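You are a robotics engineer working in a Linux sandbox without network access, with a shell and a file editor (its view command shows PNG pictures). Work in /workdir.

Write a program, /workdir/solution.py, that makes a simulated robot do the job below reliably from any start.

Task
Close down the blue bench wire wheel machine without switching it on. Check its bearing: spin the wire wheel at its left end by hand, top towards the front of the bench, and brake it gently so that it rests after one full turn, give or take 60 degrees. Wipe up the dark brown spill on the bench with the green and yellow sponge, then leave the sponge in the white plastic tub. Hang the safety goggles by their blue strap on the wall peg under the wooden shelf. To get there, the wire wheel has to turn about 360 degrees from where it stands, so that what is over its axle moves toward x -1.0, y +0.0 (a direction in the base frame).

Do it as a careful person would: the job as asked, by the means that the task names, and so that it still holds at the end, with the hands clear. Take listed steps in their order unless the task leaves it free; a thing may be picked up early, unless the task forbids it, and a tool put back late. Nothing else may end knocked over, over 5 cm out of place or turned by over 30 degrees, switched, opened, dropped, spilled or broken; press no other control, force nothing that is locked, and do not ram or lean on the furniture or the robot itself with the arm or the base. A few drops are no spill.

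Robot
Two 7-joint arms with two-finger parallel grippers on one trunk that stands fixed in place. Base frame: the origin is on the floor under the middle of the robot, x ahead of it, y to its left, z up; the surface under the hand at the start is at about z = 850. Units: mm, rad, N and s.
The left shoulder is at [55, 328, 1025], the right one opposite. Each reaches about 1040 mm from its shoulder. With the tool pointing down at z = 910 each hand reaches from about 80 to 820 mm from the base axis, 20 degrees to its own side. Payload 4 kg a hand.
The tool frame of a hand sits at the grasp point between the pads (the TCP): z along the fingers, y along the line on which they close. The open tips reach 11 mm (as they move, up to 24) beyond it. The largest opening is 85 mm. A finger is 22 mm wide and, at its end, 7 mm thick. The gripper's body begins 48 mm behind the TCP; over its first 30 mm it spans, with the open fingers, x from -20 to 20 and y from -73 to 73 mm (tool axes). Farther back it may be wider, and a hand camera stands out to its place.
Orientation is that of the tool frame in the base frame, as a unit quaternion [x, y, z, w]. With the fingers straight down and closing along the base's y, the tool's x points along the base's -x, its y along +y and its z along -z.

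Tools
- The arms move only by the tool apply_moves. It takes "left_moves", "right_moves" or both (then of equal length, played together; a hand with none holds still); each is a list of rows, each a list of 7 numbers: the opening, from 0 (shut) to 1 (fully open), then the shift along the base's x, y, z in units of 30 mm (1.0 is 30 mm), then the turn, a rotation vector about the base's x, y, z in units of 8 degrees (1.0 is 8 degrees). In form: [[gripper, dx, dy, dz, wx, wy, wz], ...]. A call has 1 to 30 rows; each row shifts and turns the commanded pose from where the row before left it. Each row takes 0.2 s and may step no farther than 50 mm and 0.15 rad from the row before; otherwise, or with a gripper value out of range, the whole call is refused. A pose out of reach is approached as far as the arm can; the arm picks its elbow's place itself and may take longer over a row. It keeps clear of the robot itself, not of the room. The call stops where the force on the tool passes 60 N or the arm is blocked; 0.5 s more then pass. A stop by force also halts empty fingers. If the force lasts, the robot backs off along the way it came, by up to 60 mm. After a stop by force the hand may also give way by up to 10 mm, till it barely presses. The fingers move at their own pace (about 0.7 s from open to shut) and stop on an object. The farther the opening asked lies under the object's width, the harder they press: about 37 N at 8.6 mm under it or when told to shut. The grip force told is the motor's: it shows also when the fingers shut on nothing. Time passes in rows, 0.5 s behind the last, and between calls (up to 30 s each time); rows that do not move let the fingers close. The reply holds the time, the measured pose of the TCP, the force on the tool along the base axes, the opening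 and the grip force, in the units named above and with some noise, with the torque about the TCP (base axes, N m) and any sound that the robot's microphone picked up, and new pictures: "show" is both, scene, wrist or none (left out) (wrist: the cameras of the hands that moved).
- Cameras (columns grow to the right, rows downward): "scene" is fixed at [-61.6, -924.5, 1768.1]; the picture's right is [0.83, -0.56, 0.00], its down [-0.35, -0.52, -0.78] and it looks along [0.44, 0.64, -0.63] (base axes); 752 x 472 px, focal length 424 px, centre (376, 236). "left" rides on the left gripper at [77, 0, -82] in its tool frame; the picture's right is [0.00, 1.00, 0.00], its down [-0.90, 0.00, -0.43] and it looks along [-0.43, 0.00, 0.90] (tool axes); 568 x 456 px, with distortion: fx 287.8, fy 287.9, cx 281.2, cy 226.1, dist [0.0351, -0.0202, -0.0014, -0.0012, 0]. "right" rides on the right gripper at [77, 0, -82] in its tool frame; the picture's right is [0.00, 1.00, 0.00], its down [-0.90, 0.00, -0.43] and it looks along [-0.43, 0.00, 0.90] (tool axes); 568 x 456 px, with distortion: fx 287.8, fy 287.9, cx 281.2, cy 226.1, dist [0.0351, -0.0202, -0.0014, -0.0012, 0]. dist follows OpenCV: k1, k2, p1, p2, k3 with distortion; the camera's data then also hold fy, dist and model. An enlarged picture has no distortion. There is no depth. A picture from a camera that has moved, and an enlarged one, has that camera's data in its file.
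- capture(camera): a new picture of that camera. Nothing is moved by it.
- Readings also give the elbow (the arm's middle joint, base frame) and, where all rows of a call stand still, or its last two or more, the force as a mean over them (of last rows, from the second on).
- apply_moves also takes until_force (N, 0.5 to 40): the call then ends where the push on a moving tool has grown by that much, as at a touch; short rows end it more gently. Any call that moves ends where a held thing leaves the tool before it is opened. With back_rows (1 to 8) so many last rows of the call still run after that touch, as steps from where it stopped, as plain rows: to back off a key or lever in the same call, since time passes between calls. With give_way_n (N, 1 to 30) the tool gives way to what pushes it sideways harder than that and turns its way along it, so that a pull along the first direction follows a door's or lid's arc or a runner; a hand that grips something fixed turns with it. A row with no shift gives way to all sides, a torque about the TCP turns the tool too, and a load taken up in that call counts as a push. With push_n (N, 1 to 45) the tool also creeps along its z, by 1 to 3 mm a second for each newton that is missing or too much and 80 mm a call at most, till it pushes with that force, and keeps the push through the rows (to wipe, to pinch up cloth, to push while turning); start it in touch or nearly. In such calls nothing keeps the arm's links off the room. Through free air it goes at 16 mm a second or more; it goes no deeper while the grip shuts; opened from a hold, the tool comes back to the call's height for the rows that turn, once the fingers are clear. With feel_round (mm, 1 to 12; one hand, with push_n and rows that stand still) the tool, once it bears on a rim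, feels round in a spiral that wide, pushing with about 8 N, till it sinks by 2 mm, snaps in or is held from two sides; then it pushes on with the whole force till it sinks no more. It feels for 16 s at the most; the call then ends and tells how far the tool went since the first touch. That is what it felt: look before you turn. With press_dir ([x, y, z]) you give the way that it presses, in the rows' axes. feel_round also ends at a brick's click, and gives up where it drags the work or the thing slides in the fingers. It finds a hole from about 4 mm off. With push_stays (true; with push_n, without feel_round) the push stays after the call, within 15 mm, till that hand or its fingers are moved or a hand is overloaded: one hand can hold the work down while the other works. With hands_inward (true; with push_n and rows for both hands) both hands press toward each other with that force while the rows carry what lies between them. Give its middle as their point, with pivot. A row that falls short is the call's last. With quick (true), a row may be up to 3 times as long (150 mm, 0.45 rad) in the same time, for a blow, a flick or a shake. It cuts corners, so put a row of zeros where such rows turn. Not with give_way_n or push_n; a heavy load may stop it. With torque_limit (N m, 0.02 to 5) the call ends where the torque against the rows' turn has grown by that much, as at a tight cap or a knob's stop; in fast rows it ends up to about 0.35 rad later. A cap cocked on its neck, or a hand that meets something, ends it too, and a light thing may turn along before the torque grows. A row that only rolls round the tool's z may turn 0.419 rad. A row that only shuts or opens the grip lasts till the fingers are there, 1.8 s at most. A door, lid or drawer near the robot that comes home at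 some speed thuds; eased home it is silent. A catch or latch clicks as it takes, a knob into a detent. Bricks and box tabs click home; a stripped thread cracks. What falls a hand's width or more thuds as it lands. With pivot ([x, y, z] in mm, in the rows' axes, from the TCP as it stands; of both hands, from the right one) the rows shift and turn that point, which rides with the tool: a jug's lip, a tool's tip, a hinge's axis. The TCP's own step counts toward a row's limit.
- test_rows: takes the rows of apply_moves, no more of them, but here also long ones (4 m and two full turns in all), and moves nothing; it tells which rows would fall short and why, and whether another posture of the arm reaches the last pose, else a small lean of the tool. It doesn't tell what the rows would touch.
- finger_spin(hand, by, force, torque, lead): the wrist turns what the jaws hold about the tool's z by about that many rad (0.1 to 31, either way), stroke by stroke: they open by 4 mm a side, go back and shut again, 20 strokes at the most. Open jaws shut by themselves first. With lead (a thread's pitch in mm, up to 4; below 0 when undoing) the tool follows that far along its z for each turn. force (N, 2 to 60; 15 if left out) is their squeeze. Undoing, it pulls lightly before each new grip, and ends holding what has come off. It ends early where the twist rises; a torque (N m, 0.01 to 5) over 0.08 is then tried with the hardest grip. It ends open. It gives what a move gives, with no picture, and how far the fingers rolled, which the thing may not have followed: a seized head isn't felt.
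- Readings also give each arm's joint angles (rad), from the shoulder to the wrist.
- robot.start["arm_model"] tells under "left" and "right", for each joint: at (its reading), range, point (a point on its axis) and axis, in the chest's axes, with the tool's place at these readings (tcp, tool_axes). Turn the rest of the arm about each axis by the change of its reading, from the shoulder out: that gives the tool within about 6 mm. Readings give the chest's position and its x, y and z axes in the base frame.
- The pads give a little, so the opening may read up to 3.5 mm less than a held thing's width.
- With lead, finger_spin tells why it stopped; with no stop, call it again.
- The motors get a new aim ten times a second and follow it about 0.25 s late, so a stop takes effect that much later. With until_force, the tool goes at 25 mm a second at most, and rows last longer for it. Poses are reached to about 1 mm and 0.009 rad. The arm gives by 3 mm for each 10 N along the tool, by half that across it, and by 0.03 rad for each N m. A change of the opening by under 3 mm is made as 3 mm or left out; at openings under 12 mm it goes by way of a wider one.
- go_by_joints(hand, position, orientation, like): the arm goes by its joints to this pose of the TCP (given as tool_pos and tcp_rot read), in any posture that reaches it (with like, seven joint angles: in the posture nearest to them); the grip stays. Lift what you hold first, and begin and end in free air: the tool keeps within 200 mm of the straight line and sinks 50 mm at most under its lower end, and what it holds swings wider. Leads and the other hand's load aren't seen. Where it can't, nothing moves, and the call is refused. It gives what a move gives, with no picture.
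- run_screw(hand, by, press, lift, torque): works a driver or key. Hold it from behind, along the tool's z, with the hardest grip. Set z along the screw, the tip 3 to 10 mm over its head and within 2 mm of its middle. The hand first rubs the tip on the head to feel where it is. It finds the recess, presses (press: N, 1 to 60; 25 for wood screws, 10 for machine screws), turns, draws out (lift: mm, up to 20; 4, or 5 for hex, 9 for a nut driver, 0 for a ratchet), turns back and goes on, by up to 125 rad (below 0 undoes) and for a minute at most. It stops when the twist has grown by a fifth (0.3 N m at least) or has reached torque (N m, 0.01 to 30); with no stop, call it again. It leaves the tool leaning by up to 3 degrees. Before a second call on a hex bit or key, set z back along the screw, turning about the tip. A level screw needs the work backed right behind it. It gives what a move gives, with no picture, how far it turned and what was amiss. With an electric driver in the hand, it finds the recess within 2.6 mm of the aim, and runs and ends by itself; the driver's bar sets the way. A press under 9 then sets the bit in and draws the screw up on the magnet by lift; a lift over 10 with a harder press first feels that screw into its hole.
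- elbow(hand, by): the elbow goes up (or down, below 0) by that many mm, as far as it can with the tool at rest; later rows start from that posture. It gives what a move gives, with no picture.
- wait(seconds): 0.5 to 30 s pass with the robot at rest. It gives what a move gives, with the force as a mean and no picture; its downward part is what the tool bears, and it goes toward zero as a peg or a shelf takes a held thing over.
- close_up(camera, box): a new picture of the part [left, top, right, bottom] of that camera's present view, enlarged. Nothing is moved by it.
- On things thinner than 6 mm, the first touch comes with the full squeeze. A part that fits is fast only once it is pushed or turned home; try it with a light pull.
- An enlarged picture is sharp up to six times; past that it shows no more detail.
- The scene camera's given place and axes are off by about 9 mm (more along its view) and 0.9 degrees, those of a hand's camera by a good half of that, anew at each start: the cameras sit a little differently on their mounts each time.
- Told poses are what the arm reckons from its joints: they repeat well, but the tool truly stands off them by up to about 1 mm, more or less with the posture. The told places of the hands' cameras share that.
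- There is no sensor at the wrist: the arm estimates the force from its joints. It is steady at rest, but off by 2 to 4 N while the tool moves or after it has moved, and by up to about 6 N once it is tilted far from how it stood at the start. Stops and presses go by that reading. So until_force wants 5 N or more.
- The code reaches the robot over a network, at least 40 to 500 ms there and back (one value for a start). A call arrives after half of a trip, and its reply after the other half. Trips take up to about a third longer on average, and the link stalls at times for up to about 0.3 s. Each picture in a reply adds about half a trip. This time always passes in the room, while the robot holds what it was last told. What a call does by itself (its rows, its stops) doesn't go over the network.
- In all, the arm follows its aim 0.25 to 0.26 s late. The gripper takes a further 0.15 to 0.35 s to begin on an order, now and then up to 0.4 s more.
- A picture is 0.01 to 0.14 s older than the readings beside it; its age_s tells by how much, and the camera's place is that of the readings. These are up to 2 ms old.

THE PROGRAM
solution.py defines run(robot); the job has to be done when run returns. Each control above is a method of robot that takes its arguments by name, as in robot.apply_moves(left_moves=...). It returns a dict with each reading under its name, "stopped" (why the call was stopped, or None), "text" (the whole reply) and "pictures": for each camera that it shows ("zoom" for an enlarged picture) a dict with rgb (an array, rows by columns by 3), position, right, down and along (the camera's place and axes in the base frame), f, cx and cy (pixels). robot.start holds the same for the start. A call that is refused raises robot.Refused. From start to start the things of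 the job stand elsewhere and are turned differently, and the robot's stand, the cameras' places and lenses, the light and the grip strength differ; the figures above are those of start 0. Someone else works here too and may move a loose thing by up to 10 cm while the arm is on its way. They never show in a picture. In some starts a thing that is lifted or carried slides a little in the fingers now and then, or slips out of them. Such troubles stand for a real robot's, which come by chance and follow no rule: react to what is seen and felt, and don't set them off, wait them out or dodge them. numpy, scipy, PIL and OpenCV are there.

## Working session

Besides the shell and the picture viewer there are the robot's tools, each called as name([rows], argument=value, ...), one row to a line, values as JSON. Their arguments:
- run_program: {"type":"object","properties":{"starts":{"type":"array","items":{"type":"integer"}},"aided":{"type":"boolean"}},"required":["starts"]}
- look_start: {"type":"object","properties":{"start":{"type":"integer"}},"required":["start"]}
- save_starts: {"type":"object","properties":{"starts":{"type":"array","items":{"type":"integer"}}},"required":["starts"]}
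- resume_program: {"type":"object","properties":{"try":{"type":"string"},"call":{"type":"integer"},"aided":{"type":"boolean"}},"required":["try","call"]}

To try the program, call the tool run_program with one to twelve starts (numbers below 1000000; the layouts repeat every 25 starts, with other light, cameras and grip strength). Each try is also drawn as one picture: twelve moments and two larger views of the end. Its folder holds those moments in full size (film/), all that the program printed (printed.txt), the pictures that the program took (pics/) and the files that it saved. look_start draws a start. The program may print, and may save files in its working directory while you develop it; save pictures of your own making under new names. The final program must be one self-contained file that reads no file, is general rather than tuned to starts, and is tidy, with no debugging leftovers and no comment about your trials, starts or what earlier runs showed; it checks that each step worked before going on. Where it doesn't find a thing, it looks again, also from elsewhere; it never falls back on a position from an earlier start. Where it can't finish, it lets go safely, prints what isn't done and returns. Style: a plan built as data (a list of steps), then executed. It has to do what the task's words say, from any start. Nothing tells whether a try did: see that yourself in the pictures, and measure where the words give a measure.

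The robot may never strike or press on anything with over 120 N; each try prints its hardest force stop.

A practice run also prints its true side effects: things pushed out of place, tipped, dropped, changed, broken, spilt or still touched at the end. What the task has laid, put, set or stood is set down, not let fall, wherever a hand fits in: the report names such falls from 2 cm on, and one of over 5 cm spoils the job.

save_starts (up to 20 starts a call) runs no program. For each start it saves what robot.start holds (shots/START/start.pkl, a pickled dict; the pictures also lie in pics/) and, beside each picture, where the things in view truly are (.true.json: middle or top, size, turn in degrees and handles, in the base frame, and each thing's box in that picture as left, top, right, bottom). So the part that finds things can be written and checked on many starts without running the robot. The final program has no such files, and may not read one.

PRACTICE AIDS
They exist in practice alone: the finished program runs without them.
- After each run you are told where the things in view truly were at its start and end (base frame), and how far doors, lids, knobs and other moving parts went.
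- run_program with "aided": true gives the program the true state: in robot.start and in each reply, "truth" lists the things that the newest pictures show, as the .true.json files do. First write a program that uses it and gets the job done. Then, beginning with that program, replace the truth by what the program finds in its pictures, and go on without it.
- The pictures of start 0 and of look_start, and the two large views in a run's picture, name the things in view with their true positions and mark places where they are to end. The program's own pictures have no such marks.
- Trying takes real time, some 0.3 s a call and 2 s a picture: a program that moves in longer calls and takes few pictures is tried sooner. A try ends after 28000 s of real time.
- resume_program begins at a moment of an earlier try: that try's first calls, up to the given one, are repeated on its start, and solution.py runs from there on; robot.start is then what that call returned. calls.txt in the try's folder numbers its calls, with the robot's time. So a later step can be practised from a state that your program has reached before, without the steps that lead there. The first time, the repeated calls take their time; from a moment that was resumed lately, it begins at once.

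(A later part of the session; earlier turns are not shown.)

run_program(starts=[1020,1023,1001,1003,1006,1010], aided=false)

```text
start 1020: the program ran to its end; ended at 394 s after 183 calls; force stops 0; side effects: none; picture: runs/033_start1020/film.png
truly, at the start (base frame, mm): wire wheel middle [800.0, -248.0, 980.0], turned to 0.0 degrees (shut 0.0, open 360.0); sponge middle [421.0, -19.0, 866.0]; plastic tub middle [370.0, 381.0, 873.0], turned 54.0 degrees; safety goggles middle [517.0, -468.0, 887.0], turned 176.0 degrees; hammer middle [630.0, 423.0, 866.0], turned -86.0 degrees; tape measure middle [630.0, 144.0, 883.0], turned -70.0 degrees; steel bar middle [590.0, -120.0, 856.0], turned -90.0 degrees; wire wheel switch middle [717.0, -338.0, 885.0], turned to -0.0 degrees (shut 0.0, open 35.0); steel bar middle [640.0, -120.0, 856.0], turned -87.0 degrees
truly, at the end (base frame, mm): wire wheel middle [800.0, -248.0, 980.0], turned to 360.7 degrees (shut 0.0, open 360.0); sponge middle [377.0, 391.0, 870.0]; plastic tub middle [370.0, 381.0, 873.0], turned 54.0 degrees; safety goggles middle [928.0, -201.0, 1226.0], turned -82.0 degrees
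truly, parts that move: wire wheel turns from 0 (shut) to 360 (open) degrees: 0 at the start, -2 to 360.7 on the way, 360.7 at the end; wire wheel switch turns from 0 (shut) to 35 (open) degrees: -0 at the start, -0 to -0 on the way, -0 at the end
All is done.

start 1023: the program ran to its end; ended at 395 s after 178 calls; force stops 0; side effects: none; picture: runs/033_start1023/film.png
truly, at the start (base frame, mm): wire wheel middle [650.0, -98.0, 980.0], turned to 0.0 degrees (shut 0.0, open 360.0); sponge middle [191.0, 29.0, 866.0]; plastic tub middle [329.0, 199.0, 873.0], turned -90.0 degrees; safety goggles middle [455.0, -308.0, 887.0], turned -122.0 degrees; wall peg top [810.0, -50.0, 1304.0], turned -90.0 degrees; tape measure middle [455.0, 250.0, 883.0], turned -70.0 degrees; hammer middle [455.0, 530.0, 866.0], turned -86.0 degrees; pliers middle [567.0, 348.0, 858.0], turned -85.0 degrees; wire wheel switch middle [567.0, -188.0, 885.0], turned to -0.0 degrees (shut 0.0, open 35.0); steel bar middle [440.0, 30.0, 856.0], turned -90.0 degrees; nut middle [641.0, 152.0, 868.0], turned -84.0 degrees; cross screwdriver middle [555.0, 590.0, 865.0], turned -82.0 degrees; washer middle [597.0, 98.0, 865.0], turned 128.0 degrees; bolt middle [623.0, 122.0, 873.0], turned 90.0 degrees; steel parts dish middle [625.0, 120.0, 871.0], turned -90.0 degrees; steel bar middle [490.0, 30.0, 856.0], turned -87.0 degrees
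truly, at the end (base frame, mm): wire wheel middle [650.0, -98.0, 980.0], turned to 359.5 degrees (shut 0.0, open 360.0); sponge middle [328.0, 185.0, 870.0]; plastic tub middle [328.0, 199.0, 873.0], turned -91.0 degrees; safety goggles middle [775.0, -52.0, 1226.0], turned -77.0 degrees; wall peg top [810.0, -50.0, 1304.0], turned -90.0 degrees; hammer middle [455.0, 530.0, 866.0], turned -86.0 degrees; tape measure middle [455.0, 250.0, 883.0], turned -70.0 degrees
truly, parts that move: wire wheel turns from 0 (shut) to 360 (open) degrees: 0 at the start, -0.6 to 360.5 on the way, 359.5 at the end; wire wheel switch turns from 0 (shut) to 35 (open) degrees: -0 at the start, -0 to -0 on the way, -0 at the end
All is done.

start 1001: the program ran to its end; ended at 357 s after 179 calls; force stops 0; side effects: none; picture: runs/033_start1001/film.png
truly, at the start (base frame, mm): wire wheel middle [700.0, -98.0, 980.0], turned to 0.0 degrees (shut 0.0, open 360.0); sponge middle [277.0, 80.0, 866.0]; plastic tub middle [360.0, 334.0, 873.0], turned -92.0 degrees; safety goggles middle [528.0, -339.0, 887.0], turned 58.0 degrees; tape measure middle [495.0, 250.0, 883.0], turned -70.0 degrees; hammer middle [495.0, 530.0, 866.0], turned -86.0 degrees; pliers middle [607.0, 348.0, 858.0], turned -85.0 degrees; wire wheel switch middle [617.0, -188.0, 885.0], turned to -0.0 degrees (shut 0.0, open 35.0); wing nut middle [649.0, 152.0, 874.0], turned -157.0 degrees; nut middle [630.0, 128.0, 868.0], turned -121.0 degrees; steel bar middle [490.0, 30.0, 856.0], turned -90.0 degrees; cross screwdriver middle [595.0, 590.0, 865.0], turned -82.0 degrees; washer middle [637.0, 98.0, 865.0], turned 128.0 degrees; steel bar middle [540.0, 30.0, 856.0],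 turned -87.0 degrees; nut middle [681.0, 152.0, 868.0], turned -84.0 degrees; bolt middle [663.0, 122.0, 873.0], turned 90.0 degrees
truly, at the end (base frame, mm): wire wheel middle [700.0, -98.0, 980.0], turned to 360.0 degrees (shut 0.0, open 360.0); sponge middle [357.0, 324.0, 870.0]; plastic tub middle [359.0, 335.0, 873.0], turned -93.0 degrees; safety goggles middle [822.0, -53.0, 1225.0], turned -69.0 degrees; hammer middle [495.0, 530.0, 866.0], turned -86.0 degrees
truly, parts that move: wire wheel turns from 0 (shut) to 360 (open) degrees: 0 at the start, -0.9 to 360 on the way, 360 at the end; wire wheel switch turns from 0 (shut) to 35 (open) degrees: -0 at the start, -0 to -0 on the way, -0 at the end
All is done.

start 1003: the program ran to its end; ended at 348 s after 182 calls; force stops 0; side effects: none; picture: runs/033_start1003/film.png
truly, at the start (base frame, mm): wire wheel middle [700.0, -148.0, 980.0], turned to 0.0 degrees (shut 0.0, open 360.0); sponge middle [388.0, -2.0, 866.0]; plastic tub middle [266.0, 411.0, 873.0], turned -99.0 degrees; safety goggles middle [587.0, -465.0, 887.0], turned -154.0 degrees; tape measure middle [530.0, 254.0, 883.0], turned -70.0 degrees; hammer middle [530.0, 534.0, 866.0], turned -86.0 degrees; wire wheel switch middle [617.0, -238.0, 885.0], turned to -0.0 degrees (shut 0.0, open 35.0); pliers middle [642.0, 352.0, 858.0], turned -85.0 degrees; steel bar middle [490.0, -20.0, 856.0], turned -90.0 degrees; wing nut middle [684.0, 156.0, 874.0], turned -157.0 degrees; steel bar middle [540.0, -20.0, 856.0], turned -87.0 degrees
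truly, at the end (base frame, mm): wire wheel middle [700.0, -148.0, 980.0], turned to 352.8 degrees (shut 0.0, open 360.0); sponge middle [268.0, 423.0, 870.0]; plastic tub middle [266.0, 410.0, 873.0], turned -99.0 degrees; safety goggles middle [821.0, -101.0, 1226.0], turned -88.0 degrees; hammer middle [530.0, 534.0, 866.0], turned -86.0 degrees
truly, parts that move: wire wheel turns from 0 (shut) to 360 (open) degrees: 0 at the start, -1.1 to 353.7 on the way, 352.8 at the end; wire wheel switch turns from 0 (shut) to 35 (open) degrees: -0 at the start, -0 to -0 on the way, -0 at the end
All is done.

start 1006: the program ran to its end; ended at 368 s after 187 calls; force stops 0; side effects: none; picture: runs/033_start1006/film.png
truly, at the start (base frame, mm): wire wheel middle [650.0, -148.0, 980.0], turned to 0.0 degrees (shut 0.0, open 360.0); sponge middle [192.0, 19.0, 866.0]; plastic tub middle [242.0, 405.0, 873.0], turned 145.0 degrees; safety goggles middle [305.0, -331.0, 887.0], turned 30.0 degrees; hammer middle [494.0, 480.0, 866.0], turned -86.0 degrees; tape measure middle [495.0, 200.0, 883.0], turned -70.0 degrees; wire wheel switch middle [567.0, -238.0, 885.0], turned to -0.0 degrees (shut 0.0, open 35.0); pliers middle [606.0, 298.0, 858.0], turned -85.0 degrees; cross screwdriver middle [594.0, 540.0, 865.0], turned -82.0 degrees; steel bar middle [440.0, -20.0, 856.0], turned -90.0 degrees; steel bar middle [490.0, -20.0, 856.0], turned -87.0 degrees; wing nut middle [648.0, 102.0, 874.0], turned -157.0 degrees; flat screwdriver middle [654.0, 540.0, 865.0], turned -93.0 degrees; nut middle [629.0, 78.0, 868.0], turned -121.0 degrees
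truly, at the end (base frame, mm): wire wheel middle [650.0, -148.0, 980.0], turned to 360.0 degrees (shut 0.0, open 360.0); sponge middle [249.0, 396.0, 870.0]; plastic tub middle [242.0, 404.0, 873.0], turned 145.0 degrees; safety goggles middle [776.0, -101.0, 1226.0], turned -92.0 degrees; hammer middle [494.0, 480.0, 866.0], turned -86.0 degrees
truly, parts that move: wire wheel turns from 0 (shut) to 360 (open) degrees: 0 at the start, -0.5 to 360 on the way, 360 at the end; wire wheel switch turns from 0 (shut) to 35 (open) degrees: -0 at the start, -0 to -0 on the way, -0 at the end
All is done.

start 1010: the program ran to its end; ended at 321 s after 167 calls; force stops 0; side effects: none; picture: runs/033_start1010/film.png
truly, at the start (base frame, mm): wire wheel middle [750.0, -298.0, 980.0], turned to 0.0 degrees (shut 0.0, open 360.0); sponge middle [342.0, -71.0, 866.0]; plastic tub middle [415.0, 305.0, 873.0], turned -65.0 degrees; safety goggles middle [368.0, -545.0, 887.0], turned 160.0 degrees; steel bar middle [540.0, -170.0, 856.0], turned -90.0 degrees; hammer middle [580.0, 289.0, 866.0], turned -86.0 degrees; sanding block middle [580.0, 509.0, 865.0], turned -10.0 degrees; wire wheel switch middle [667.0, -388.0, 885.0], turned to -0.0 degrees (shut 0.0, open 35.0); steel bar middle [590.0, -170.0, 856.0], turned -87.0 degrees; cross screwdriver middle [680.0, 349.0, 865.0], turned -82.0 degrees
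truly, at the end (base frame, mm): wire wheel middle [750.0, -298.0, 980.0], turned to 348.2 degrees (shut 0.0, open 360.0); sponge middle [410.0, 319.0, 870.0]; plastic tub middle [414.0, 303.0, 873.0], turned -65.0 degrees; safety goggles middle [871.0, -253.0, 1225.0], turned -79.0 degrees
truly, parts that move: wire wheel turns from 0 (shut) to 360 (open) degrees: 0 at the start, -1.2 to 349 on the way, 348.2 at the end; wire wheel switch turns from 0 (shut) to 35 (open) degrees: -0 at the start, -0 to -0 on the way, -0 at the end
All is done.
```

View /workdir/runs/033_start1020/film.png

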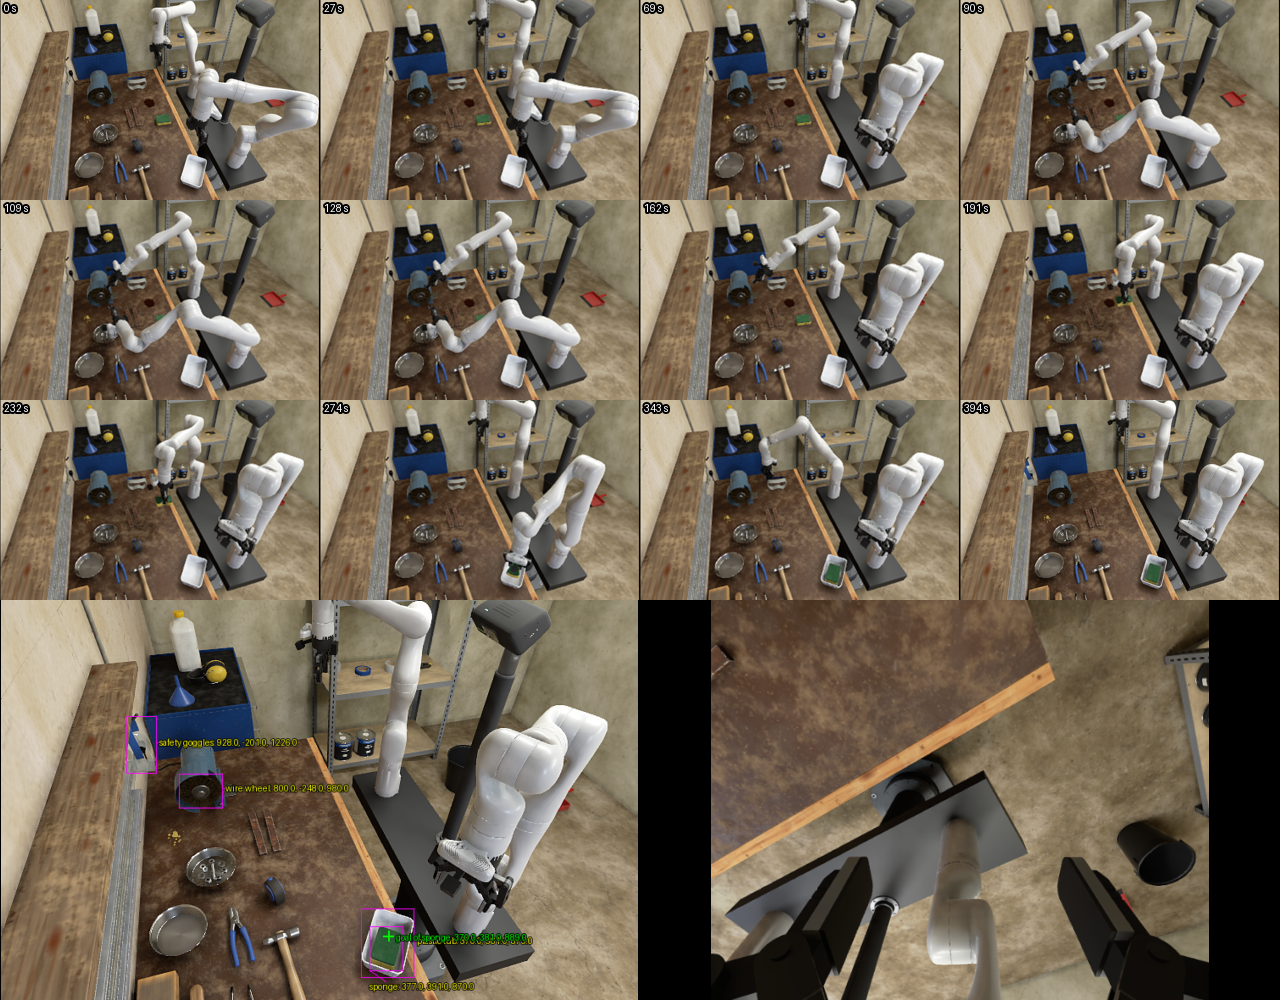

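```bash
cd /workdir && ls runs/033_start1020 runs/033_start1020/film; ls runs/033_start1020/pics | wc -l; ls runs/033_start1020/pics | tail -12
```

```text
runs/033_start1020:
calls.txt
film
film.png
pics
printed.txt
solution.py

runs/033_start1020/film:
00_0s.png
01_27s.png
02_69s.png
03_90s.png
04_109s.png
05_128s.png
06_162s.png
07_191s.png
08_232s.png
09_274s.png
10_343s.png
11_394s.png
68
181_right.json
181_right.png
189_right.json
189_right.png
195_right.json
195_right.png
203_right.json
203_right.png
205_right.json
205_right.png
214_right.json
214_right.png
```

run_program(starts=[1000,1002,1005,1012,1014,1019], aided=false)

```text
start 1000: the program ran to its end; ended at 314 s after 159 calls; force stops 0; side effects: none; picture: runs/034_start1000/film.png
truly, at the start (base frame, mm): wire wheel middle [700.0, -348.0, 980.0], turned to 0.0 degrees (shut 0.0, open 360.0); sponge middle [279.0, -116.0, 866.0]; plastic tub middle [355.0, 245.0, 873.0], turned -82.0 degrees; safety goggles middle [334.0, -629.0, 887.0], turned 11.0 degrees; wall peg top [860.0, -300.0, 1304.0], turned -90.0 degrees; steel bar middle [490.0, -220.0, 856.0], turned -90.0 degrees; sanding block middle [530.0, 471.0, 865.0], turned -10.0 degrees; steel bar middle [540.0, -220.0, 856.0], turned -87.0 degrees; hammer middle [530.0, 251.0, 866.0], turned -86.0 degrees; wire wheel switch middle [617.0, -438.0, 885.0], turned to -0.0 degrees (shut 0.0, open 35.0); cross screwdriver middle [630.0, 311.0, 865.0], turned -82.0 degrees; flat screwdriver middle [690.0, 311.0, 865.0], turned -93.0 degrees; tape measure middle [530.0, -29.0, 883.0], turned -70.0 degrees; washer middle [672.0, -181.0, 865.0], turned 128.0 degrees; nut middle [665.0, -151.0, 868.0], turned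 -121.0 degrees; nut middle [700.0, -195.0, 868.0], turned 139.0 degrees
truly, at the end (base frame, mm): wire wheel middle [700.0, -348.0, 980.0], turned to 346.3 degrees (shut 0.0, open 360.0); sponge middle [350.0, 255.0, 870.0]; plastic tub middle [353.0, 244.0, 873.0], turned -82.0 degrees; safety goggles middle [826.0, -303.0, 1226.0], turned -77.0 degrees; wall peg top [860.0, -300.0, 1304.0], turned -90.0 degrees; sanding block middle [530.0, 471.0, 865.0], turned -10.0 degrees
truly, parts that move: wire wheel turns from 0 (shut) to 360 (open) degrees: 0 at the start, -1.4 to 348 on the way, 346.3 at the end; wire wheel switch turns from 0 (shut) to 35 (open) degrees: -0 at the start, -0 to -0 on the way, -0 at the end
All is done.

start 1002: the program ran to its end; ended at 705 s after 358 calls; force stops 0; side effects: none; picture: runs/034_start1002/film.png
truly, at the start (base frame, mm): wire wheel middle [800.0, -48.0, 980.0], turned to 0.0 degrees (shut 0.0, open 360.0); sponge middle [367.0, 151.0, 866.0]; plastic tub middle [404.0, 359.0, 873.0], turned 157.0 degrees; safety goggles middle [562.0, -274.0, 887.0], turned 56.0 degrees; wall peg top [960.0, 0.0, 1304.0], turned -90.0 degrees; tape measure middle [630.0, 263.0, 883.0], turned -70.0 degrees; hammer middle [630.0, 543.0, 866.0], turned -86.0 degrees; steel bar middle [590.0, 80.0, 856.0], turned -90.0 degrees
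truly, at the end (base frame, mm): wire wheel middle [800.0, -48.0, 980.0], turned to 360.1 degrees (shut 0.0, open 360.0); sponge middle [415.0, 353.0, 870.0]; plastic tub middle [403.0, 359.0, 873.0], turned 157.0 degrees; safety goggles middle [506.0, -203.0, 928.0], turned 41.0 degrees; wall peg top [960.0, 0.0, 1304.0], turned -90.0 degrees
truly, parts that move: wire wheel turns from 0 (shut) to 360 (open) degrees: 0 at the start, -1.9 to 360.7 on the way, 360.1 at the end; wire wheel switch turns from 0 (shut) to 35 (open) degrees: -0 at the start, -0 to -0 on the way, -0 at the end
Could not yet hang the goggles on the peg: the goggles left the right hand.
Could not yet hang the goggles on the peg: the goggles cannot be found.
Could not yet hang the goggles on the peg: the goggles cannot be found.
Could not yet hang the goggles on the peg: the goggles cannot be found.
Could not yet hang the goggles on the peg: the goggles cannot be found.
Could not yet hang the goggles on the peg: the goggles cannot be found.
Not done: hang the goggles on the peg.

start 1005: the program ran to its end; ended at 313 s after 159 calls; force stops 0; side effects: none; picture: runs/034_start1005/film.png
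truly, at the start (base frame, mm): wire wheel middle [700.0, -348.0, 980.0], turned to 0.0 degrees (shut 0.0, open 360.0); sponge middle [265.0, -112.0, 866.0]; plastic tub middle [254.0, 285.0, 873.0], turned 86.0 degrees; safety goggles middle [288.0, -489.0, 887.0], turned -166.0 degrees; wall peg top [860.0, -300.0, 1304.0], turned -90.0 degrees; steel bar middle [490.0, -220.0, 856.0], turned -90.0 degrees; hammer middle [493.0, 280.0, 866.0], turned -86.0 degrees; sanding block middle [493.0, 500.0, 865.0], turned -10.0 degrees; steel bar middle [540.0, -220.0, 856.0], turned -87.0 degrees; cross screwdriver middle [593.0, 340.0, 865.0], turned -82.0 degrees; wire wheel switch middle [617.0, -438.0, 885.0], turned to -0.0 degrees (shut 0.0, open 35.0); flat screwdriver middle [653.0, 340.0, 865.0], turned -93.0 degrees; washer middle [635.0, -152.0, 865.0], turned 128.0 degrees; pliers middle [605.0, 98.0, 858.0], turned -85.0 degrees; nut middle [628.0, -122.0, 868.0], turned -121.0 degrees; nut middle [663.0, -166.0, 868.0], turned 139.0 degrees
truly, at the end (base frame, mm): wire wheel middle [700.0, -348.0, 980.0], turned to 359.5 degrees (shut 0.0, open 360.0); sponge middle [254.0, 296.0, 870.0]; plastic tub middle [254.0, 284.0, 873.0], turned 86.0 degrees; safety goggles middle [826.0, -301.0, 1226.0], turned -84.0 degrees; wall peg top [860.0, -300.0, 1304.0], turned -90.0 degrees
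truly, parts that move: wire wheel turns from 0 (shut) to 360 (open) degrees: 0 at the start, -0.9 to 361.1 on the way, 359.5 at the end; wire wheel switch turns from 0 (shut) to 35 (open) degrees: -0 at the start, -0 to -0 on the way, -0 at the end
All is done.

start 1012: the program ran to its end; ended at 681 s after 369 calls; force stops 0; side effects: none; picture: runs/034_start1012/film.png
truly, at the start (base frame, mm): wire wheel middle [850.0, -98.0, 980.0], turned to 0.0 degrees (shut 0.0, open 360.0); sponge middle [518.0, 160.0, 866.0]; plastic tub middle [435.0, 367.0, 873.0], turned -52.0 degrees; safety goggles middle [480.0, -388.0, 887.0], turned 173.0 degrees; tape measure middle [628.0, 250.0, 883.0], turned -70.0 degrees; hammer middle [628.0, 530.0, 866.0], turned -86.0 degrees
truly, at the end (base frame, mm): wire wheel middle [850.0, -98.0, 980.0], turned to 360.4 degrees (shut 0.0, open 360.0); sponge middle [442.0, 354.0, 870.0]; plastic tub middle [433.0, 366.0, 873.0], turned -52.0 degrees; safety goggles middle [388.0, -483.0, 864.0], turned 145.0 degrees
truly, parts that move: wire wheel turns from 0 (shut) to 360 (open) degrees: 0 at the start, -1.7 to 360.4 on the way, 360.4 at the end; wire wheel switch turns from 0 (shut) to 35 (open) degrees: -0 at the start, -0 to -0 on the way, -0 at the end
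Could not yet hang the goggles on the peg: the goggles left the right hand.
Could not yet hang the goggles on the peg: the goggles cannot be found.
Could not yet hang the goggles on the peg: the fingers met something on their way to the strap.
Could not yet hang the goggles on the peg: the goggles cannot be found.
Could not yet hang the goggles on the peg: the goggles cannot be found.
Could not yet hang the goggles on the peg: the goggles cannot be found.
Not done: hang the goggles on the peg.

start 1014: the program ran to its end; ended at 335 s after 182 calls; force stops 0; side effects: none; picture: runs/034_start1014/film.png
truly, at the start (base frame, mm): wire wheel middle [650.0, -298.0, 980.0], turned to 0.0 degrees (shut 0.0, open 360.0); sponge middle [329.0, -15.0, 866.0]; plastic tub middle [246.0, 144.0, 873.0], turned -13.0 degrees; safety goggles middle [372.0, -450.0, 887.0], turned 173.0 degrees; wall peg top [810.0, -250.0, 1304.0], turned -90.0 degrees; hammer middle [480.0, 360.0, 866.0], turned -86.0 degrees; wire wheel switch middle [567.0, -388.0, 885.0], turned to -0.0 degrees (shut 0.0, open 35.0); steel bar middle [440.0, -170.0, 856.0], turned -90.0 degrees; steel bar middle [490.0, -170.0, 856.0], turned -87.0 degrees; cross screwdriver middle [580.0, 420.0, 865.0], turned -82.0 degrees; tape measure middle [480.0, 80.0, 883.0], turned -70.0 degrees; pliers middle [592.0, 178.0, 858.0], turned -85.0 degrees; sanding block middle [480.0, 580.0, 865.0], turned -10.0 degrees; flat screwdriver middle [640.0, 420.0, 865.0], turned -93.0 degrees; wire brush middle [710.0, 430.0, 870.0], turned -88.0 degrees; washer middle [622.0, -72.0, 865.0], turned 128.0 degrees
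truly, at the end (base frame, mm): wire wheel middle [650.0, -298.0, 980.0], turned to 361.0 degrees (shut 0.0, open 360.0); sponge middle [257.0, 144.0, 870.0]; plastic tub middle [246.0, 145.0, 873.0], turned -12.0 degrees; safety goggles middle [778.0, -252.0, 1226.0], turned -80.0 degrees; wall peg top [810.0, -250.0, 1304.0], turned -90.0 degrees; sanding block middle [480.0, 580.0, 865.0], turned -10.0 degrees; wire wheel switch middle [567.0, -388.0, 885.0], turned to -0.0 degrees (shut 0.0, open 35.0)
truly, parts that move: wire wheel turns from 0 (shut) to 360 (open) degrees: 0 at the start, 0 to 361.7 on the way, 361 at the end; wire wheel switch turns from 0 (shut) to 35 (open) degrees: -0 at the start, -0 to -0 on the way, -0 at the end
All is done.

start 1019: the program ran to its end; ended at 299 s after 172 calls; force stops 0; side effects: none; picture: runs/034_start1019/film.png
truly, at the start (base frame, mm): wire wheel middle [700.0, -98.0, 980.0], turned to 0.0 degrees (shut 0.0, open 360.0); sponge middle [296.0, 117.0, 866.0]; plastic tub middle [297.0, 399.0, 873.0], turned -30.0 degrees; safety goggles middle [407.0, -393.0, 887.0], turned -47.0 degrees; wall peg top [860.0, -50.0, 1304.0], turned -90.0 degrees; tape measure middle [530.0, 290.0, 883.0], turned -70.0 degrees; hammer middle [530.0, 570.0, 866.0], turned -86.0 degrees; wire wheel switch middle [617.0, -188.0, 885.0], turned to -0.0 degrees (shut 0.0, open 35.0); pliers middle [642.0, 388.0, 858.0], turned -85.0 degrees; nut middle [665.0, 168.0, 868.0], turned -121.0 degrees; steel bar middle [490.0, 30.0, 856.0], turned -90.0 degrees; wing nut middle [684.0, 192.0, 874.0], turned -157.0 degrees; steel bar middle [540.0, 30.0, 856.0], turned -87.0 degrees; washer middle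 [672.0, 138.0, 865.0], turned 128.0 degrees
truly, at the end (base frame, mm): wire wheel middle [700.0, -98.0, 980.0], turned to 345.6 degrees (shut 0.0, open 360.0); sponge middle [307.0, 395.0, 870.0]; plastic tub middle [296.0, 399.0, 873.0], turned -30.0 degrees; safety goggles middle [817.0, -53.0, 1226.0], turned -71.0 degrees; wall peg top [860.0, -50.0, 1304.0], turned -90.0 degrees; hammer middle [530.0, 570.0, 866.0], turned -86.0 degrees
truly, parts that move: wire wheel turns from 0 (shut) to 360 (open) degrees: 0 at the start, -0.4 to 346.1 on the way, 345.6 at the end; wire wheel switch turns from 0 (shut) to 35 (open) degrees: -0 at the start, -0 to -0 on the way, -0 at the end
All is done.
```

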